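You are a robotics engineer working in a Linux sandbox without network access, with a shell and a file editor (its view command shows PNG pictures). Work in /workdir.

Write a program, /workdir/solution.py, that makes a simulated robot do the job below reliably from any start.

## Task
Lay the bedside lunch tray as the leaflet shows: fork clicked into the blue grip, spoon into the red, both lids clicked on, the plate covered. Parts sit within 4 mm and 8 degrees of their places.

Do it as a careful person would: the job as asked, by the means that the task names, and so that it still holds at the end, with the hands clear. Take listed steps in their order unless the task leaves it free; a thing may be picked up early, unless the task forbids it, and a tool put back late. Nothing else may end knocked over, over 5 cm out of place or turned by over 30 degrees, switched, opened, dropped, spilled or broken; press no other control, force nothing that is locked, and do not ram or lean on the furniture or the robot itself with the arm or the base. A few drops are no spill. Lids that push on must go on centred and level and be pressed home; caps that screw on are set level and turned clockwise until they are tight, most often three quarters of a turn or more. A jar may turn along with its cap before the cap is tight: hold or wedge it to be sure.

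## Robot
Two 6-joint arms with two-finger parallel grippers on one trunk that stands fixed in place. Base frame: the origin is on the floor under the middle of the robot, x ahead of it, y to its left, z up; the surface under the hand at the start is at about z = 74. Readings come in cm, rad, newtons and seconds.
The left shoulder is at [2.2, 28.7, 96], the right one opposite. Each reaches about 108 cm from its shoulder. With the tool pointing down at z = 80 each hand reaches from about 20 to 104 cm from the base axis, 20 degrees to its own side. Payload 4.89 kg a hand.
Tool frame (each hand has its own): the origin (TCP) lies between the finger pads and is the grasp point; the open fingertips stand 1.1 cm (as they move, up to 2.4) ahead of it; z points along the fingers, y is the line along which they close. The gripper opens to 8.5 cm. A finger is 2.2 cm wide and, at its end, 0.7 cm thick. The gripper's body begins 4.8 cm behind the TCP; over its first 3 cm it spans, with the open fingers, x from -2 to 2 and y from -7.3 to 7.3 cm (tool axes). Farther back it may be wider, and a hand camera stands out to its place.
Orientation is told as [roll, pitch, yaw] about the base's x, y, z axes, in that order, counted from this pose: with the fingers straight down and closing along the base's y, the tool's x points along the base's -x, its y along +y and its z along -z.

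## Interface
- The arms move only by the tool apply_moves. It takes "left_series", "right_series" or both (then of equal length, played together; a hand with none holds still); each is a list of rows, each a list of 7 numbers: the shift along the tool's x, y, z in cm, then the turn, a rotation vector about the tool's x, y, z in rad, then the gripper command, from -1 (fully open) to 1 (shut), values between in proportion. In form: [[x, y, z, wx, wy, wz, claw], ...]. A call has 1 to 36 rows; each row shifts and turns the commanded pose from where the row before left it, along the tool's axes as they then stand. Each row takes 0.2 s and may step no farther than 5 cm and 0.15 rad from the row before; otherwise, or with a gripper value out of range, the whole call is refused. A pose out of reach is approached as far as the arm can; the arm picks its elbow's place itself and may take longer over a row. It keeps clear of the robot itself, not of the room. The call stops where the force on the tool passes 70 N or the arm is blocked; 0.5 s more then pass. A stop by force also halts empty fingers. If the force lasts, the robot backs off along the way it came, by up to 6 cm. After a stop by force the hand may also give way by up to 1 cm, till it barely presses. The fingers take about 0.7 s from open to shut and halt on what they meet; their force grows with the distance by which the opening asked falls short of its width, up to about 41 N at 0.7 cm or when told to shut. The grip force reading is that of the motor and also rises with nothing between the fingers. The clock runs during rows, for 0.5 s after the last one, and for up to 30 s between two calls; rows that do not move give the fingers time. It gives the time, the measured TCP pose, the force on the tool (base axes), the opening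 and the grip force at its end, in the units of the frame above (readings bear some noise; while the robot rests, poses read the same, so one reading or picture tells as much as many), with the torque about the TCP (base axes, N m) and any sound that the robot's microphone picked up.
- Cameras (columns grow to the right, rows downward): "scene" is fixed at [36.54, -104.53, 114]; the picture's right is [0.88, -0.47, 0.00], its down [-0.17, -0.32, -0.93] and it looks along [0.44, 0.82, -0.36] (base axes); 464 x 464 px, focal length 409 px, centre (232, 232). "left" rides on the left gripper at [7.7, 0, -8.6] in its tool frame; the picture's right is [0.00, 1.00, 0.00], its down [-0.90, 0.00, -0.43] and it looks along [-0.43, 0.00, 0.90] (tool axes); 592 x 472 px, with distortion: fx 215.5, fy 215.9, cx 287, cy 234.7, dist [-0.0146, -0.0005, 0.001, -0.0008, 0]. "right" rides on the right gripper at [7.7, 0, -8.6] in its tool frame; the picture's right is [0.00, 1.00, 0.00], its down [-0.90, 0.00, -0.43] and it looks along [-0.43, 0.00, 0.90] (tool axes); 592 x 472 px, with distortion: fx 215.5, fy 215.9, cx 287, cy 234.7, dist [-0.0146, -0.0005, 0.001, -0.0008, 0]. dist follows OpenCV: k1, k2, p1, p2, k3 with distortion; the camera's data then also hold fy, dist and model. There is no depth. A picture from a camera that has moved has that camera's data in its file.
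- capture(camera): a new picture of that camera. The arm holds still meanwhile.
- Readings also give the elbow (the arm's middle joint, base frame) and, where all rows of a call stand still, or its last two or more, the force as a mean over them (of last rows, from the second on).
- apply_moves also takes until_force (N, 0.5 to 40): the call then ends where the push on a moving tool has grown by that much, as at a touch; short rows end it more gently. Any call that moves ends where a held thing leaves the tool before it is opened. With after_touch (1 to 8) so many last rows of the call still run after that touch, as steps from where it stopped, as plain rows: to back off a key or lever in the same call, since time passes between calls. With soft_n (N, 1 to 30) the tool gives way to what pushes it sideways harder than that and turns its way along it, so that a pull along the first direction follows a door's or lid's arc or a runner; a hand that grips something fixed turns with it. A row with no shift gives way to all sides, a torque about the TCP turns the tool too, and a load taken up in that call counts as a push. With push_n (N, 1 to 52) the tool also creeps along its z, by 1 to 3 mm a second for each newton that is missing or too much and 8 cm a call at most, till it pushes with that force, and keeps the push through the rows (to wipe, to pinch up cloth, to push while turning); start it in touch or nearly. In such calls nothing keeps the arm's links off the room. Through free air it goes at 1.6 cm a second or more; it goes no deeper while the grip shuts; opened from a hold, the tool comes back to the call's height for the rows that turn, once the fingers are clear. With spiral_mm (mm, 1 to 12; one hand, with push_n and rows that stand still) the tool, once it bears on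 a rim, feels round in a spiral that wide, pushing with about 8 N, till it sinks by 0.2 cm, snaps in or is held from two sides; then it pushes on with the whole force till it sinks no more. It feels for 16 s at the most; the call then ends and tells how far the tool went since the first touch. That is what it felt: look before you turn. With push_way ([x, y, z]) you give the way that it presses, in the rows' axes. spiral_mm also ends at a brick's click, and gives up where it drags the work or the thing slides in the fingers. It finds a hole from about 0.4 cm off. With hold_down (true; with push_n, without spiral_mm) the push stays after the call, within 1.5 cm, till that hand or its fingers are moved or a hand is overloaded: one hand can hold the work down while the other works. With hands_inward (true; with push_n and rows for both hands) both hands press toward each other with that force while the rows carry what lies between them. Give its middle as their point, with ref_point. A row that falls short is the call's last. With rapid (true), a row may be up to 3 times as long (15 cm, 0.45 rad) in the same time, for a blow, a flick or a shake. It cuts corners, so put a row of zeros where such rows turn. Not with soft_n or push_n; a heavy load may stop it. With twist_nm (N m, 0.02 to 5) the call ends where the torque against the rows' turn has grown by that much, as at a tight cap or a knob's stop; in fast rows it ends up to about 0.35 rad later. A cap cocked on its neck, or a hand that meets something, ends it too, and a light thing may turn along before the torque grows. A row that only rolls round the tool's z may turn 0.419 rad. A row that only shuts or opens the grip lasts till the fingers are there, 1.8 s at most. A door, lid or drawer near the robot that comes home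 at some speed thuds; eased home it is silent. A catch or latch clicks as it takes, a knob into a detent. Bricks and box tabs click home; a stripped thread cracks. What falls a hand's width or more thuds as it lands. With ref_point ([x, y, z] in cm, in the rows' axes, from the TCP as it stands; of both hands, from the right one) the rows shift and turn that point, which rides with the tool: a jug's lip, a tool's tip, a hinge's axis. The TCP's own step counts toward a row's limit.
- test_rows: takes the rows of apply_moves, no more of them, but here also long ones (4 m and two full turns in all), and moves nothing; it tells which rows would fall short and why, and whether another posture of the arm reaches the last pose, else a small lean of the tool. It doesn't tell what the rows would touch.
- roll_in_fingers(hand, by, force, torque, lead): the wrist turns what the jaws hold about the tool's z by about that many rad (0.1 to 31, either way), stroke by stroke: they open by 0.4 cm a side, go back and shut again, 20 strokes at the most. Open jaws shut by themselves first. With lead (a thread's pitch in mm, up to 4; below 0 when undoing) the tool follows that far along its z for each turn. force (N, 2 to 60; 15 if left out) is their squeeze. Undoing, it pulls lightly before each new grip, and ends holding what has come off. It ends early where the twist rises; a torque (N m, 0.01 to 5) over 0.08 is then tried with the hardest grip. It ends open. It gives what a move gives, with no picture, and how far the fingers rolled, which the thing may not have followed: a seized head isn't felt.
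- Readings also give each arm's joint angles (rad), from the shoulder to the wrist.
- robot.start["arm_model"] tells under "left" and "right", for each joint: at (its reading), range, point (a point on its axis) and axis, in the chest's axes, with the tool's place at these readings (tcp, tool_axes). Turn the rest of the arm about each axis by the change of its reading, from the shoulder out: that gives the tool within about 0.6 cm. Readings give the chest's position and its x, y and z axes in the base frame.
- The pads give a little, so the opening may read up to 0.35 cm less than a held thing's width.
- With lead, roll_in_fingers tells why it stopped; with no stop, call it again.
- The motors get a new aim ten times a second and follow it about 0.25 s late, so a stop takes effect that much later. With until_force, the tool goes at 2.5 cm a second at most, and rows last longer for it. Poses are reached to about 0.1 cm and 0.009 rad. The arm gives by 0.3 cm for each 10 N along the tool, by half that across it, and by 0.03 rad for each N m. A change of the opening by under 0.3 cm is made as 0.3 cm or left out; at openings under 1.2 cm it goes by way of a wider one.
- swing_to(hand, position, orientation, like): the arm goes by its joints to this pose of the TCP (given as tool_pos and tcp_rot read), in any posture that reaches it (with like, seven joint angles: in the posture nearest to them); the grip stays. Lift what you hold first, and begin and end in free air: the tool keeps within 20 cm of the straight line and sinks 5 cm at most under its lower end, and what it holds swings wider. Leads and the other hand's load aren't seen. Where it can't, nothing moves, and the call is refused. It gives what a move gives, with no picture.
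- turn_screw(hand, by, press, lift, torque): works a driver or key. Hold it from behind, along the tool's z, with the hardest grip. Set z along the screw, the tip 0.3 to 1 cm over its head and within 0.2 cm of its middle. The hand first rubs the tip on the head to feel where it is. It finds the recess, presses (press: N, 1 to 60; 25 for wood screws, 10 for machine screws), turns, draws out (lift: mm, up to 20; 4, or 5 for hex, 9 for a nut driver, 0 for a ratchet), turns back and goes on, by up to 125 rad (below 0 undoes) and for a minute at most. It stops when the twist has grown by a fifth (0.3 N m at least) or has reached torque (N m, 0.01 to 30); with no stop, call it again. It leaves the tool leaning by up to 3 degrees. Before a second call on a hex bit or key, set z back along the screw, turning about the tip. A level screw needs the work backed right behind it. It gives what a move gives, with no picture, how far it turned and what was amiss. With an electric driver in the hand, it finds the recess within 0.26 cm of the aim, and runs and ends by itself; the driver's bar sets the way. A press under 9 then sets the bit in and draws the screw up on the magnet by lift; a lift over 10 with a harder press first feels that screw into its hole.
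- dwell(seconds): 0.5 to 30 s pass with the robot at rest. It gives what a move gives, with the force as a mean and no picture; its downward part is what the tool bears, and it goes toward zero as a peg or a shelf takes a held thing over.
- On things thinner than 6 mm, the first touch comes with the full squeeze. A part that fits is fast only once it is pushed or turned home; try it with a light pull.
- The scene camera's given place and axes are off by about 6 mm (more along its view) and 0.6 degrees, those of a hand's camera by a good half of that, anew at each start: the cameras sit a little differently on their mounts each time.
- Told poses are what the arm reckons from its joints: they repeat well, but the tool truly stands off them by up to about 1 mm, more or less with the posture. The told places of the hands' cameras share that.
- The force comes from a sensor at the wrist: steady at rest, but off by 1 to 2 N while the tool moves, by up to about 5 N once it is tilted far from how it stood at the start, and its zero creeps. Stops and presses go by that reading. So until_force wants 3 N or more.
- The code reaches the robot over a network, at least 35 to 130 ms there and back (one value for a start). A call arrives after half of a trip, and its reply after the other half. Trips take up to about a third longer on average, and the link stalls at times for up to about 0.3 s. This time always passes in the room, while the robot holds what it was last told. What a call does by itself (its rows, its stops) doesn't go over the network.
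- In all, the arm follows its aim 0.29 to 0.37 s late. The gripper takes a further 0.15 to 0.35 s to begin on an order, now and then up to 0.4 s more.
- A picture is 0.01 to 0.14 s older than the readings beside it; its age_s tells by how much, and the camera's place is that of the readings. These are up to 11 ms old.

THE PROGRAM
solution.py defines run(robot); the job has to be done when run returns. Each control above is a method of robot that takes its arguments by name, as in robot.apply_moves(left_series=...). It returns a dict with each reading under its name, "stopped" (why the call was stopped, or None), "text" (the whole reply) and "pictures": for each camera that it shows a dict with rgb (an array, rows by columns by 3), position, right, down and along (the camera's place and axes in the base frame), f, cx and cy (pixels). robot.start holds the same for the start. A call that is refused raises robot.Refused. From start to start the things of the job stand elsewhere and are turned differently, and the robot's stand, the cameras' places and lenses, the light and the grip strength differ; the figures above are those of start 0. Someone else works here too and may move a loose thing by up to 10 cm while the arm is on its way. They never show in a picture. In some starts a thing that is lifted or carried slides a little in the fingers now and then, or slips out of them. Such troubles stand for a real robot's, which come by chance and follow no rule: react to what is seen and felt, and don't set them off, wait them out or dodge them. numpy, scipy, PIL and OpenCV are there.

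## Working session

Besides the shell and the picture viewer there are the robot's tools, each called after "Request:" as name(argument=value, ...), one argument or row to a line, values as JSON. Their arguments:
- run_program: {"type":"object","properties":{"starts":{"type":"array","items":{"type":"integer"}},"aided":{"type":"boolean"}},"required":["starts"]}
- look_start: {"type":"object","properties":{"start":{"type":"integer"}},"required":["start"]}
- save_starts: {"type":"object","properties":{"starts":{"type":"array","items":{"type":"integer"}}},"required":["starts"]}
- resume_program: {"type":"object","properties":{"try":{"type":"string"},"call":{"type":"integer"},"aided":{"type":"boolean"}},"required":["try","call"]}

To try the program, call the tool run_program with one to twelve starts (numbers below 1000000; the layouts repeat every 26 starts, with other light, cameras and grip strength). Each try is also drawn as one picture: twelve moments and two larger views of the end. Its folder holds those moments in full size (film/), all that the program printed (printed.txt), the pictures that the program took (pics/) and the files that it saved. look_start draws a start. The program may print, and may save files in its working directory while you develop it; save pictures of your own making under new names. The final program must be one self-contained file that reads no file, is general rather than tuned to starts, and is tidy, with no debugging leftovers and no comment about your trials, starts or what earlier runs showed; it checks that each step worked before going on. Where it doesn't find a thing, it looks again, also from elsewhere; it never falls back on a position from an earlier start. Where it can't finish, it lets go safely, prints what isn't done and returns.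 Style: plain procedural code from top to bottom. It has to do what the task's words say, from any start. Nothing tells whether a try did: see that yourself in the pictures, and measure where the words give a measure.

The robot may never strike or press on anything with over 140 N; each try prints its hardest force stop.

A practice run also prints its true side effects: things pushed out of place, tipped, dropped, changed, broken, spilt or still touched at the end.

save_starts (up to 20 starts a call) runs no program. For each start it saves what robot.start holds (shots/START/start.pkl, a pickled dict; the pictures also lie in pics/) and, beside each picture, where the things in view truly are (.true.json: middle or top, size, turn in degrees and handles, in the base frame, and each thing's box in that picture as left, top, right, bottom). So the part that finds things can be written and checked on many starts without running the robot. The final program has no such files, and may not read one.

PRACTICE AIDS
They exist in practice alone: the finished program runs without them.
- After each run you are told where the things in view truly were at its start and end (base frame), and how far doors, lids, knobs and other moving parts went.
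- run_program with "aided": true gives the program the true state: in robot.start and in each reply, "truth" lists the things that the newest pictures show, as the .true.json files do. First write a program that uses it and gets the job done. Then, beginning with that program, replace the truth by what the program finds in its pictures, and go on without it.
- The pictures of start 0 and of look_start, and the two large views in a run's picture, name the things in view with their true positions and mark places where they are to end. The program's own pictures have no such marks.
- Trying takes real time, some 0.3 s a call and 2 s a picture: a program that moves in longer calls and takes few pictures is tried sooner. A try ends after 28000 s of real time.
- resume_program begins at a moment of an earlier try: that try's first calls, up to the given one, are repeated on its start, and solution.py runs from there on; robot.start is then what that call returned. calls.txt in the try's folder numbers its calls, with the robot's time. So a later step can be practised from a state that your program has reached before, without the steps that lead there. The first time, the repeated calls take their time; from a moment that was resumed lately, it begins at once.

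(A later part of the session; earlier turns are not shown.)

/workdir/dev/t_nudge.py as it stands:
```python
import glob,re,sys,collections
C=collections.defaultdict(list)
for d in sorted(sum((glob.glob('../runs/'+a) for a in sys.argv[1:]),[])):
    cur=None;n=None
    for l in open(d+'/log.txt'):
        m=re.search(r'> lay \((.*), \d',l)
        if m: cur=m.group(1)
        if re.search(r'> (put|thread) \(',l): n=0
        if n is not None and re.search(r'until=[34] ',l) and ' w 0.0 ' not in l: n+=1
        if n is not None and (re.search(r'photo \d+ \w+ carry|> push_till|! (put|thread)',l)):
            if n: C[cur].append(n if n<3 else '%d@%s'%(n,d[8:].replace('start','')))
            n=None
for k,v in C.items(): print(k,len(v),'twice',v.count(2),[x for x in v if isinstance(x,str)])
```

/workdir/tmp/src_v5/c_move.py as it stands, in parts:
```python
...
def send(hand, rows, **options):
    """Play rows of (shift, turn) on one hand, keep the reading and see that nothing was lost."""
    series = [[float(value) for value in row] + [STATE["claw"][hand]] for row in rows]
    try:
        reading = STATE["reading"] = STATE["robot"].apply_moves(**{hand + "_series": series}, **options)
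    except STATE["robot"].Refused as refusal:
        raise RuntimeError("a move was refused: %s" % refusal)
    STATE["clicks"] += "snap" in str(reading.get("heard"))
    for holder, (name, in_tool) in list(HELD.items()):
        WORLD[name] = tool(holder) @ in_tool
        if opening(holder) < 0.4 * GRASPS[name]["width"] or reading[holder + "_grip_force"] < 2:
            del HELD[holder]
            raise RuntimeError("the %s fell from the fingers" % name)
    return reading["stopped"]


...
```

Request:
run_program(
  starts=[133,134,135,136,137,138,139,140],
  aided=true,
)

```text
start 133: the program ran to its end; ended at 1629 s after 714 calls; force stops 0; side effects: none; picture: runs/025_start133/film.png
truly, at the start (base frame, cm): bedside tray middle [72.0, -9.6, 75.5], turned -94.0 degrees; lipped plate middle [68.9, 25.4, 75.6], turned 88.0 degrees; pea soup bowl middle [106.0, -41.1, 76.3], turned 47.0 degrees; two-handled holder middle [73.1, -54.2, 76.5], turned 163.0 degrees; peach dessert pot middle [92.6, -22.6, 76.2], turned 108.0 degrees; tablet cup middle [92.5, -13.1, 75.5], turned 70.0 degrees; plate cover middle [94.4, 25.8, 76.8], turned -61.0 degrees; feeding beaker middle [84.8, -62.7, 78.6], turned 69.0 degrees; diet card middle [99.1, -3.4, 77.3], turned -78.0 degrees; weighted grip middle [73.0, 45.6, 79.0], turned 6.0 degrees; weighted grip middle [80.6, 46.6, 79.0], turned -173.0 degrees; short fork middle [61.5, -39.6, 75.8], turned -16.0 degrees; short spoon middle [66.4, -40.7, 75.5], turned -16.0 degrees; soup bowl lid middle [90.2, -45.0, 75.5], turned 27.0 degrees; spout lid middle [77.8, -38.4, 75.7], turned -33.0 degrees; cutlery rest middle [64.1, -39.6, 74.7], turned -106.0 degrees
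truly, at the end (base frame, cm): bedside tray middle [72.0, -9.6, 75.5], turned -94.0 degrees; lipped plate middle [65.0, 30.8, 75.6], turned 89.0 degrees; pea soup bowl middle [106.0, -41.1, 76.3], turned 47.0 degrees; two-handled holder middle [73.1, -54.2, 76.5], turned 163.0 degrees; peach dessert pot middle [92.6, -22.6, 76.2], turned 108.0 degrees; tablet cup middle [92.5, -13.1, 75.5], turned 70.0 degrees; plate cover middle [94.4, 25.8, 76.8], turned -61.0 degrees; feeding beaker middle [84.8, -62.7, 78.6], turned 69.0 degrees; diet card middle [82.9, 4.1, 77.2], turned -93.0 degrees; weighted grip middle [69.8, 22.4, 75.4], turned 123.0 degrees; weighted grip middle [63.5, -15.7, 76.6], turned 86.0 degrees; short fork middle [61.5, -39.6, 75.8], turned -16.0 degrees; short spoon middle [70.1, -16.1, 76.5], turned 86.0 degrees; soup bowl lid middle [90.2, -45.0, 75.5], turned 27.0 degrees; spout lid middle [77.8, -38.4, 75.7], turned -33.0 degrees; cutlery rest middle [64.1, -39.6, 74.7], turned -106.0 degrees
9 problems; not done: blue grip, fork, pot, cup, plate, cover, bowl, bowl lid, holder, beaker, spout lid cpu 258

start 134: the program ran to its end; ended at 1687 s after 728 calls; force stops 0; side effects: none; picture: runs/025_start134/film.png
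truly, at the start (base frame, cm): bedside tray middle [68.9, -9.8, 75.5], turned -89.0 degrees; lipped plate middle [62.9, 25.5, 75.6], turned -178.0 degrees; pea soup bowl middle [82.5, -38.9, 76.3], turned 11.0 degrees; two-handled holder middle [73.0, -60.8, 76.5], turned -28.0 degrees; peach dessert pot middle [89.7, -5.6, 76.2], turned -9.0 degrees; tablet cup middle [92.9, -23.0, 75.5], turned 144.0 degrees; plate cover middle [84.4, 21.9, 76.8], turned -89.0 degrees; feeding beaker middle [83.0, -50.9, 78.6], turned -8.0 degrees; diet card middle [89.8, 6.8, 77.3], turned -107.0 degrees; weighted grip middle [53.9, 13.5, 79.0], turned -177.0 degrees; weighted grip middle [83.8, 36.4, 79.0], turned -33.0 degrees; short fork middle [55.3, -53.4, 75.8], turned 3.0 degrees; short spoon middle [60.3, -52.9, 75.5], turned 3.0 degrees; soup bowl lid middle [104.1, -43.5, 75.5], turned -136.0 degrees; spout lid middle [67.9, -44.7, 75.7], turned 66.0 degrees; cutlery rest middle [57.8, -52.6, 74.7], turned -87.0 degrees
truly, at the end (base frame, cm): bedside tray middle [68.9, -9.8, 75.5], turned -89.0 degrees; lipped plate middle [62.9, 25.5, 75.6], turned -178.0 degrees; pea soup bowl middle [82.5, -38.9, 76.3], turned 11.0 degrees; two-handled holder middle [73.0, -60.8, 76.5], turned -28.0 degrees; peach dessert pot middle [89.7, -5.6, 76.2], turned -9.0 degrees; tablet cup middle [92.9, -23.0, 75.5], turned 144.0 degrees; plate cover middle [75.0, 42.0, 76.8], turned -90.0 degrees; feeding beaker middle [83.0, -50.9, 78.6], turned -8.0 degrees; diet card middle [78.7, 4.8, 77.2], turned -89.0 degrees; weighted grip middle [60.8, -11.7, 76.6], turned 90.0 degrees; weighted grip middle [60.9, -16.5, 76.6], turned 91.0 degrees; short fork middle [67.7, -11.6, 76.7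], turned 91.0 degrees; short spoon middle [67.5, -16.4, 76.5], turned 91.0 degrees; soup bowl lid middle [104.1, -43.5, 75.5], turned -136.0 degrees; spout lid middle [68.5, -44.8, 75.7], turned 66.0 degrees; cutlery rest middle [57.7, -52.6, 74.7], turned -87.0 degrees
8 problems; not done: pot, cup, plate, cover, bowl, bowl lid, holder, beaker, spout lid cpu 221

start 135: the program ran to its end; ended at 1464 s after 657 calls; force stops 0; side effects: none; picture: runs/025_start135/film.png
truly, at the start (base frame, cm): bedside tray middle [79.5, -10.0, 75.5], turned -90.0 degrees; lipped plate middle [72.6, 24.3, 75.6], turned -81.0 degrees; pea soup bowl middle [94.8, -36.5, 76.3], turned -9.0 degrees; two-handled holder middle [81.4, -39.7, 76.5], turned -84.0 degrees; peach dessert pot middle [99.0, -11.7, 76.2], turned -83.0 degrees; tablet cup middle [86.3, 16.2, 75.5], turned -80.0 degrees; plate cover middle [95.1, 32.0, 76.8], turned -9.0 degrees; feeding beaker middle [102.6, -50.9, 78.6], turned 154.0 degrees; diet card middle [100.0, 11.3, 77.3], turned -93.0 degrees; weighted grip middle [75.4, 38.2, 79.0], turned -52.0 degrees; weighted grip middle [65.5, 41.0, 79.0], turned 132.0 degrees; short fork middle [67.7, -52.9, 75.8], turned -23.0 degrees; short spoon middle [72.5, -54.5, 75.5], turned -23.0 degrees; soup bowl lid middle [92.3, -48.9, 75.5], turned -80.0 degrees; spout lid middle [67.8, -37.6, 75.7], turned -90.0 degrees; cutlery rest middle [70.3, -53.1, 74.7], turned -113.0 degrees
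truly, at the end (base frame, cm): bedside tray middle [79.5, -9.9, 75.5], turned -90.0 degrees; lipped plate middle [72.6, 24.3, 75.6], turned -81.0 degrees; pea soup bowl middle [94.8, -36.5, 76.3], turned -9.0 degrees; two-handled holder middle [81.4, -39.7, 76.5], turned -84.0 degrees; peach dessert pot middle [99.0, -11.7, 76.2], turned -83.0 degrees; tablet cup middle [100.5, -3.1, 75.5], turned -78.0 degrees; plate cover middle [95.1, 32.0, 76.8], turned -9.0 degrees; feeding beaker middle [102.6, -50.9, 78.6], turned 154.0 degrees; diet card middle [86.1, 5.8, 74.9], turned -90.0 degrees; weighted grip middle [71.5, -11.8, 76.6], turned 91.0 degrees; weighted grip middle [71.4, -16.5, 76.6], turned -90.0 degrees; short fork middle [78.4, -11.7, 76.7], turned 91.0 degrees; short spoon middle [78.0, -16.5, 76.5], turned 90.0 degrees; soup bowl lid middle [92.3, -48.9, 75.5], turned -80.0 degrees; spout lid middle [67.8, -37.6, 75.7], turned -90.0 degrees; cutlery rest middle [70.3, -53.1, 74.7], turned -113.0 degrees
10 problems; not done: pot, cup, card, plate, cover, bowl, bowl lid, holder, beaker, spout lid cpu 203

start 136: the program ran to its end; ended at 1031 s after 488 calls; force stops 0; side effects: none; picture: runs/025_start136/film.png
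truly, at the start (base frame, cm): bedside tray middle [72.8, -5.3, 75.5], turned -89.0 degrees; lipped plate middle [67.1, 29.0, 75.6], turned -167.0 degrees; pea soup bowl middle [95.8, -30.5, 76.3], turned -57.0 degrees; two-handled holder middle [75.3, -35.7, 76.5], turned -84.0 degrees; peach dessert pot middle [94.1, -7.5, 76.2], turned 121.0 degrees; tablet cup middle [92.5, -16.0, 75.5], turned 65.0 degrees; plate cover middle [91.2, 27.0, 76.8], turned -100.0 degrees; feeding beaker middle [102.7, -42.5, 78.6], turned 68.0 degrees; diet card middle [98.2, 2.5, 77.3], turned -89.0 degrees; weighted grip middle [68.2, 47.5, 79.0], turned -54.0 degrees; weighted grip middle [73.7, 43.1, 79.0], turned -3.0 degrees; short fork middle [60.4, -46.0, 75.8], turned -18.0 degrees; short spoon middle [65.2, -47.3, 75.5], turned -18.0 degrees; soup bowl lid middle [86.3, -46.6, 75.5], turned -105.0 degrees; spout lid middle [62.4, -31.8, 75.7], turned 179.0 degrees; cutlery rest middle [63.0, -46.1, 74.7], turned -108.0 degrees
truly, at the end (base frame, cm): bedside tray middle [72.8, -5.2, 75.5], turned -89.0 degrees; lipped plate middle [67.1, 29.0, 75.6], turned -167.0 degrees; pea soup bowl middle [95.8, -30.5, 76.3], turned -57.0 degrees; two-handled holder middle [78.7, 42.1, 76.5], turned -1.0 degrees; peach dessert pot middle [94.1, -7.5, 76.2], turned 121.0 degrees; tablet cup middle [92.5, -16.0, 75.5], turned 65.0 degrees; plate cover middle [91.2, 27.0, 76.8], turned -100.0 degrees; feeding beaker middle [102.7, -42.5, 78.6], turned 68.0 degrees; diet card middle [82.6, 9.4, 77.2], turned -89.0 degrees; weighted grip middle [64.8, -7.2, 76.6], turned -89.0 degrees; weighted grip middle [64.8, -12.0, 76.6], turned 91.0 degrees; short fork middle [71.7, -7.1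, 76.8], turned 91.0 degrees; short spoon middle [71.4, -11.9, 76.5], turned 91.0 degrees; soup bowl lid middle [86.3, -46.6, 75.5], turned -105.0 degrees; spout lid middle [84.9, -36.2, 75.7], turned -1.0 degrees; cutlery rest middle [62.9, -46.1, 74.7], turned -109.0 degrees
3 problems; not done: pot, cup, plate, cover, bowl, bowl lid, holder, beaker, spout lid cpu 149

start 137: the program ran to its end; ended at 929 s after 467 calls; force stops 0; side effects: none; picture: runs/025_start137/film.png
truly, at the start (base frame, cm): bedside tray middle [69.3, -16.1, 75.5], turned -89.0 degrees; lipped plate middle [59.0, 15.1, 75.6], turned 98.0 degrees; pea soup bowl middle [97.7, -47.2, 76.3], turned 61.0 degrees; two-handled holder middle [71.8, -44.8, 76.5], turned -93.0 degrees; peach dessert pot middle [80.4, -42.1, 76.2], turned -170.0 degrees; tablet cup middle [92.4, -11.9, 75.5], turned 158.0 degrees; plate cover middle [89.4, 18.7, 76.8], turned -84.0 degrees; feeding beaker middle [77.5, -60.4, 78.6], turned -162.0 degrees; diet card middle [88.5, -2.3, 77.3], turned -68.0 degrees; weighted grip middle [71.7, 39.9, 79.0], turned 123.0 degrees; weighted grip middle [80.2, 34.5, 79.0], turned -138.0 degrees; short fork middle [56.8, -58.2, 75.8], turned -9.0 degrees; short spoon middle [61.8, -58.7, 75.5], turned -9.0 degrees; soup bowl lid middle [95.7, -60.7, 75.5], turned 26.0 degrees; spout lid middle [63.5, -42.8, 75.7], turned -102.0 degrees; cutlery rest middle [59.4, -57.8, 74.7], turned -99.0 degrees
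truly, at the end (base frame, cm): bedside tray middle [69.2, -16.5, 75.5], turned -89.0 degrees; lipped plate middle [59.0, 15.1, 75.6], turned 98.0 degrees; pea soup bowl middle [97.7, -47.2, 76.3], turned 61.0 degrees; two-handled holder middle [71.8, -44.8, 76.5], turned -93.0 degrees; peach dessert pot middle [80.4, -42.1, 76.2], turned -170.0 degrees; tablet cup middle [92.4, -11.9, 75.5], turned 158.0 degrees; plate cover middle [89.4, 18.7, 76.8], turned -84.0 degrees; feeding beaker middle [77.5, -60.4, 78.6], turned -162.0 degrees; diet card middle [79.0, -1.8, 77.2], turned -89.0 degrees; weighted grip middle [61.1, -18.5, 76.6], turned 91.0 degrees; weighted grip middle [61.2, -23.3, 76.6], turned -89.0 degrees; short fork middle [68.0, -18.4, 76.7], turned 91.0 degrees; short spoon middle [67.8, -23.2, 76.5], turned 91.0 degrees; soup bowl lid middle [95.7, -60.7, 75.5], turned 26.0 degrees; spout lid middle [63.5, -42.8, 75.7], turned -102.0 degrees; cutlery rest middle [59.4, -57.8, 74.7], turned -99.0 degrees
3 problems; not done: pot, cup, plate, cover, bowl, bowl lid, holder, beaker, spout lid cpu 147

start 138: the program ran to its end; ended at 1046 s after 511 calls; force stops 0; side effects: none; picture: runs/025_start138/film.png
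truly, at the start (base frame, cm): bedside tray middle [68.8, -10.2, 75.5], turned -92.0 degrees; lipped plate middle [61.6, 22.6, 75.6], turned -92.0 degrees; pea soup bowl middle [94.4, -38.4, 76.3], turned -30.0 degrees; two-handled holder middle [79.6, -44.3, 76.5], turned 112.0 degrees; peach dessert pot middle [90.1, -19.7, 76.2], turned 89.0 degrees; tablet cup middle [93.1, -4.7, 75.5], turned -50.0 degrees; plate cover middle [90.7, 28.4, 76.8], turned 129.0 degrees; feeding beaker middle [68.7, -54.7, 78.6], turned -33.0 degrees; diet card middle [88.3, 9.4, 77.3], turned -74.0 degrees; weighted grip middle [57.2, 35.9, 79.0], turned -113.0 degrees; weighted grip middle [72.5, 42.2, 79.0], turned 162.0 degrees; short fork middle [54.7, -48.3, 75.8], turned -2.0 degrees; short spoon middle [59.7, -48.2, 75.5], turned -2.0 degrees; soup bowl lid middle [95.5, -55.3, 75.5], turned 50.0 degrees; spout lid middle [64.5, -36.0, 75.7], turned -88.0 degrees; cutlery rest middle [57.2, -47.6, 74.7], turned -92.0 degrees
truly, at the end (base frame, cm): bedside tray middle [68.7, -10.3, 75.5], turned -92.0 degrees; lipped plate middle [61.6, 22.6, 75.6], turned -92.0 degrees; pea soup bowl middle [94.4, -38.4, 76.3], turned -30.0 degrees; two-handled holder middle [79.6, -44.3, 76.5], turned 112.0 degrees; peach dessert pot middle [90.1, -19.7, 76.2], turned 89.0 degrees; tablet cup middle [93.1, -4.7, 75.5], turned -50.0 degrees; plate cover middle [90.7, 28.4, 76.8], turned 129.0 degrees; feeding beaker middle [68.7, -54.7, 78.6], turned -33.0 degrees; diet card middle [79.2, 3.8, 77.2], turned -92.0 degrees; weighted grip middle [60.6, -11.9, 76.6], turned 88.0 degrees; weighted grip middle [60.6, -16.5, 76.6], turned 88.0 degrees; short fork middle [67.4, -12.1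, 76.8], turned 88.0 degrees; short spoon middle [67.2, -16.8, 76.5], turned 88.0 degrees; soup bowl lid middle [95.5, -55.3, 75.5], turned 50.0 degrees; spout lid middle [64.5, -36.0, 75.7], turned -88.0 degrees; cutlery rest middle [57.2, -47.6, 74.7], turned -92.0 degrees
2 problems; not done: pot, cup, plate, cover, bowl, bowl lid, holder, beaker, spout lid cpu 176

start 139: the program ran to its end; ended at 769 s after 401 calls; force stops 0; side effects: none; picture: runs/025_start139/film.png
truly, at the start (base frame, cm): bedside tray middle [65.2, -0.6, 75.5], turned -89.0 degrees; lipped plate middle [56.1, 35.2, 75.6], turned 12.0 degrees; pea soup bowl middle [77.9, -26.9, 76.3], turned -91.0 degrees; two-handled holder middle [87.2, -47.3, 76.5], turned -47.0 degrees; peach dessert pot middle [92.5, -21.9, 76.2], turned -68.0 degrees; tablet cup middle [55.2, -27.2, 75.5], turned 107.0 degrees; plate cover middle [82.4, 40.7, 76.8], turned -167.0 degrees; feeding beaker middle [91.1, -31.4, 78.6], turned 34.0 degrees; diet card middle [86.0, 4.9, 77.3], turned -110.0 degrees; weighted grip middle [53.5, 52.1, 79.0], turned 31.0 degrees; weighted grip middle [64.6, 49.2, 79.0], turned -155.0 degrees; short fork middle [56.2, -42.2, 75.8], turned 7.0 degrees; short spoon middle [61.1, -41.4, 75.5], turned 7.0 degrees; soup bowl lid middle [73.2, -41.4, 75.5], turned -163.0 degrees; spout lid middle [45.2, -19.9, 75.7], turned 69.0 degrees; cutlery rest middle [58.6, -41.2, 74.7], turned -83.0 degrees
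truly, at the end (base frame, cm): bedside tray middle [65.1, -0.6, 75.5], turned -89.0 degrees; lipped plate middle [56.1, 35.2, 75.6], turned 12.0 degrees; pea soup bowl middle [77.9, -26.9, 76.3], turned -91.0 degrees; two-handled holder middle [87.2, -47.3, 76.5], turned -47.0 degrees; peach dessert pot middle [92.5, -21.9, 76.2], turned -68.0 degrees; tablet cup middle [55.2, -27.2, 75.5], turned 107.0 degrees; plate cover middle [82.4, 40.7, 76.8], turned -167.0 degrees; feeding beaker middle [91.1, -31.4, 78.6], turned 34.0 degrees; diet card middle [74.9, 14.1, 77.2], turned -89.0 degrees; weighted grip middle [57.0, -2.6, 76.6], turned 91.0 degrees; weighted grip middle [57.1, -7.4, 76.6], turned -90.0 degrees; short fork middle [63.9, -2.5, 76.7], turned 91.0 degrees; short spoon middle [63.7, -7.3, 76.5], turned 91.0 degrees; soup bowl lid middle [73.2, -41.4, 75.5], turned -163.0 degrees; spout lid middle [45.2, -19.9, 75.7], turned 69.0 degrees; cutlery rest middle [58.6, -41.2, 74.7], turned -83.0 degrees
1 problems; not done: pot, cup, plate, cover, bowl, bowl lid, holder, beaker, spout lid cpu 119

start 140: the program ran to its end; ended at 964 s after 431 calls; force stops 0; side effects: none; picture: runs/025_start140/film.png
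truly, at the start (base frame, cm): bedside tray middle [77.6, -9.7, 75.5], turned -87.0 degrees; lipped plate middle [72.9, 21.5, 75.6], turned -91.0 degrees; pea soup bowl middle [105.0, -37.2, 76.3], turned 127.0 degrees; two-handled holder middle [82.5, -43.9, 76.5], turned -78.0 degrees; peach dessert pot middle [82.0, -55.7, 76.2], turned -155.0 degrees; tablet cup middle [96.8, -16.4, 75.5], turned 88.0 degrees; plate cover middle [93.1, 31.1, 76.8], turned -4.0 degrees; feeding beaker middle [91.5, -58.8, 78.6], turned -87.0 degrees; diet card middle [97.7, 2.7, 77.3], turned -98.0 degrees; weighted grip middle [71.6, 44.7, 79.0], turned -85.0 degrees; weighted grip middle [65.6, 34.3, 79.0], turned -58.0 degrees; short fork middle [67.3, -50.9, 75.8], turned 6.0 degrees; short spoon middle [72.2, -50.1, 75.5], turned 6.0 degrees; soup bowl lid middle [93.5, -49.8, 75.5], turned -90.0 degrees; spout lid middle [67.6, -36.0, 75.7], turned -148.0 degrees; cutlery rest middle [69.7, -49.9, 74.7], turned -84.0 degrees
truly, at the end (base frame, cm): bedside tray middle [77.6, -9.8, 75.5], turned -87.0 degrees; lipped plate middle [72.9, 21.5, 75.6], turned -91.0 degrees; pea soup bowl middle [105.0, -37.2, 76.3], turned 127.0 degrees; two-handled holder middle [82.5, -43.9, 76.5], turned -78.0 degrees; peach dessert pot middle [82.0, -55.7, 76.2], turned -155.0 degrees; tablet cup middle [96.8, -16.4, 75.5], turned 88.0 degrees; plate cover middle [93.1, 31.1, 76.8], turned -4.0 degrees; feeding beaker middle [91.5, -58.8, 78.6], turned -87.0 degrees; diet card middle [86.7, 5.3, 77.2], turned -87.0 degrees; weighted grip middle [69.6, -12.1, 76.6], turned -87.0 degrees; weighted grip middle [69.9, -17.0, 76.6], turned -87.0 degrees; short fork middle [76.5, -11.7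, 76.8], turned 93.0 degrees; short spoon middle [76.5, -16.6, 76.5], turned 93.0 degrees; soup bowl lid middle [93.5, -49.8, 75.5], turned -90.0 degrees; spout lid middle [67.6, -36.0, 75.7], turned -148.0 degrees; cutlery rest middle [69.7, -49.9, 74.7], turned -84.0 degrees
3 problems; not done: pot, cup, plate, cover, bowl, bowl lid, holder, beaker, spout lid cpu 132
```

```bash
cd /workdir; for k in 133 134 135 136 137 138 139 140; do echo "== $k: $(grep -E "PRINT|INJECT|= rolled|> roll_grip" runs/025_start$k/log.txt | grep -v "not done" | sed -E 's/^ *[0-9.]+ +//; s/PRINT //; s/= rolled \((.)[a-z]*\) -> (-?[0-9]+)\.[0-9]+/\1\2/; s/> roll_grip \((.)[a-z]*, (-?[0-9]+)[0-9.]*\)/ROLL \1 \2/; s/ fell from the fingers/ fell/; s/ +$//' | tr '\n' ';' | cut -c1-900)"; done; cd dev; python t_nudge.py '025_*'
```

```text
== 133: INJECT blue grip 18;329 s: the blue grip fell;448 s: the blue grip could not be grasped;563 s: the blue grip could not be grasped;715 s: the blue grip could not be grasped;880 s: the blue grip could not be grasped;1043 s: the blue grip could not be grasped;1194 s: the blue grip could not be grasped;1301 s: the blue grip could not be grasped;s-1;INJECT roll fork 12;ROLL f 12;1566 s: no hand can turn the fork;
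== 134: INJECT blue grip 10;144 s: the blue grip fell;INJECT red grip 18;289 s: the red grip fell;417 s: the red grip has turned in the fingers;559 s: the red grip fell;690 s: the red grip could not be grasped;818 s: the red grip fell;942 s: the red grip could not be grasped;INJECT spoon 6;1252 s: the spoon fell;f-2;s0;INJECT roll spoon 180;ROLL s 180;f-2;s176;ROLL s -176;f-2;s1;
== 135: INJECT red grip 24;230 s: the red grip fell;INJECT spoon 21;466 s: the spoon fell;f1;s-1;INJECT roll fork -12;ROLL f -12;f-12;s-1;ROLL f 12;f1;s-0;812 s: the card fell;896 s: the card could not be grasped;990 s: the card could not be grasped;1082 s: the card could not be grasped;1176 s: the card could not be grasped;1294 s: no hand can take the card;1364 s: no hand can take the card;1433 s: no hand can take the card;
== 136: INJECT fork 20;237 s: the fork fell;INJECT spoon 5;406 s: the spoon fell;541 s: the spoon could not be grasped;f2;s-2;INJECT roll fork 180;ROLL f 180;f-175;s-1;ROLL f 175;f-0;s-1;
== 137: INJECT blue grip 21;139 s: the blue grip fell;INJECT red grip 27;281 s: the red grip fell;391 s: the red grip is not quite in its place;f0;s0;INJECT roll fork 180;ROLL f 180;f-176;s1;ROLL f 176;f12;s-1;ROLL f -12;f-1;s-2;
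== 138: INJECT blue grip 21;138 s: the blue grip fell;INJECT fork 3;333 s: the fork fell;f178;s-6;ROLL f -178;f-11;s-6;ROLL f 11;f5;s-6;ROLL s 6;f5;s-0;ROLL f -5;f0;s-0;INJECT roll spoon 12;ROLL s 12;f0;s19;ROLL s -19;f0;s-6;ROLL s 6;f0;s2;
== 139: INJECT red grip 4;178 s: the red grip fell;f1;s-3;INJECT roll fork 180;ROLL f 180;f-171;s-3;ROLL f 171;f15;s-3;ROLL f -15;f1;s-3;
== 140: INJECT blue grip 5;137 s: the blue grip fell;272 s: the blue grip fell;INJECT fork 9;442 s: the fork fell;f0;s-2;INJECT roll spoon 180;ROLL s 180;f0;s179;ROLL s -179;f0;s-2;
red grip 9 twice 1 []
spoon 10 twice 0 []
card 9 twice 1 ['3@025_135']
blue grip 7 twice 1 []
fork 7 twice 0 []
```

```bash
cd /workdir; ls; ls runs | tail -12; wc -l src/*.py; cat dev/build.sh; free -m
```

```text
dev
pics
runs
shots
solution.py
src
start0
tmp
024_start129
024_start130
024_start131
024_start132
025_start133
025_start134
025_start135
025_start136
025_start137
025_start138
025_start139
025_start140
  221 src/a_model.py
  240 src/b_plan.py
  110 src/c_move.py
  371 src/d_see.py
  660 src/e_task.py
 1602 total
#!/bin/bash
cd /workdir; cat src/a_model.py src/b_plan.py src/c_move.py src/d_see.py src/e_task.py $@ > solution.py; python -m pyflakes solution.py 2>/dev/null; python -c "import ast;ast.parse(open('solution.py').read())"; wc -l solution.py
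               total        used        free      shared  buff/cache   available
Mem:            3984         310        3726          13         142        3674
Swap:              0           0           0
```

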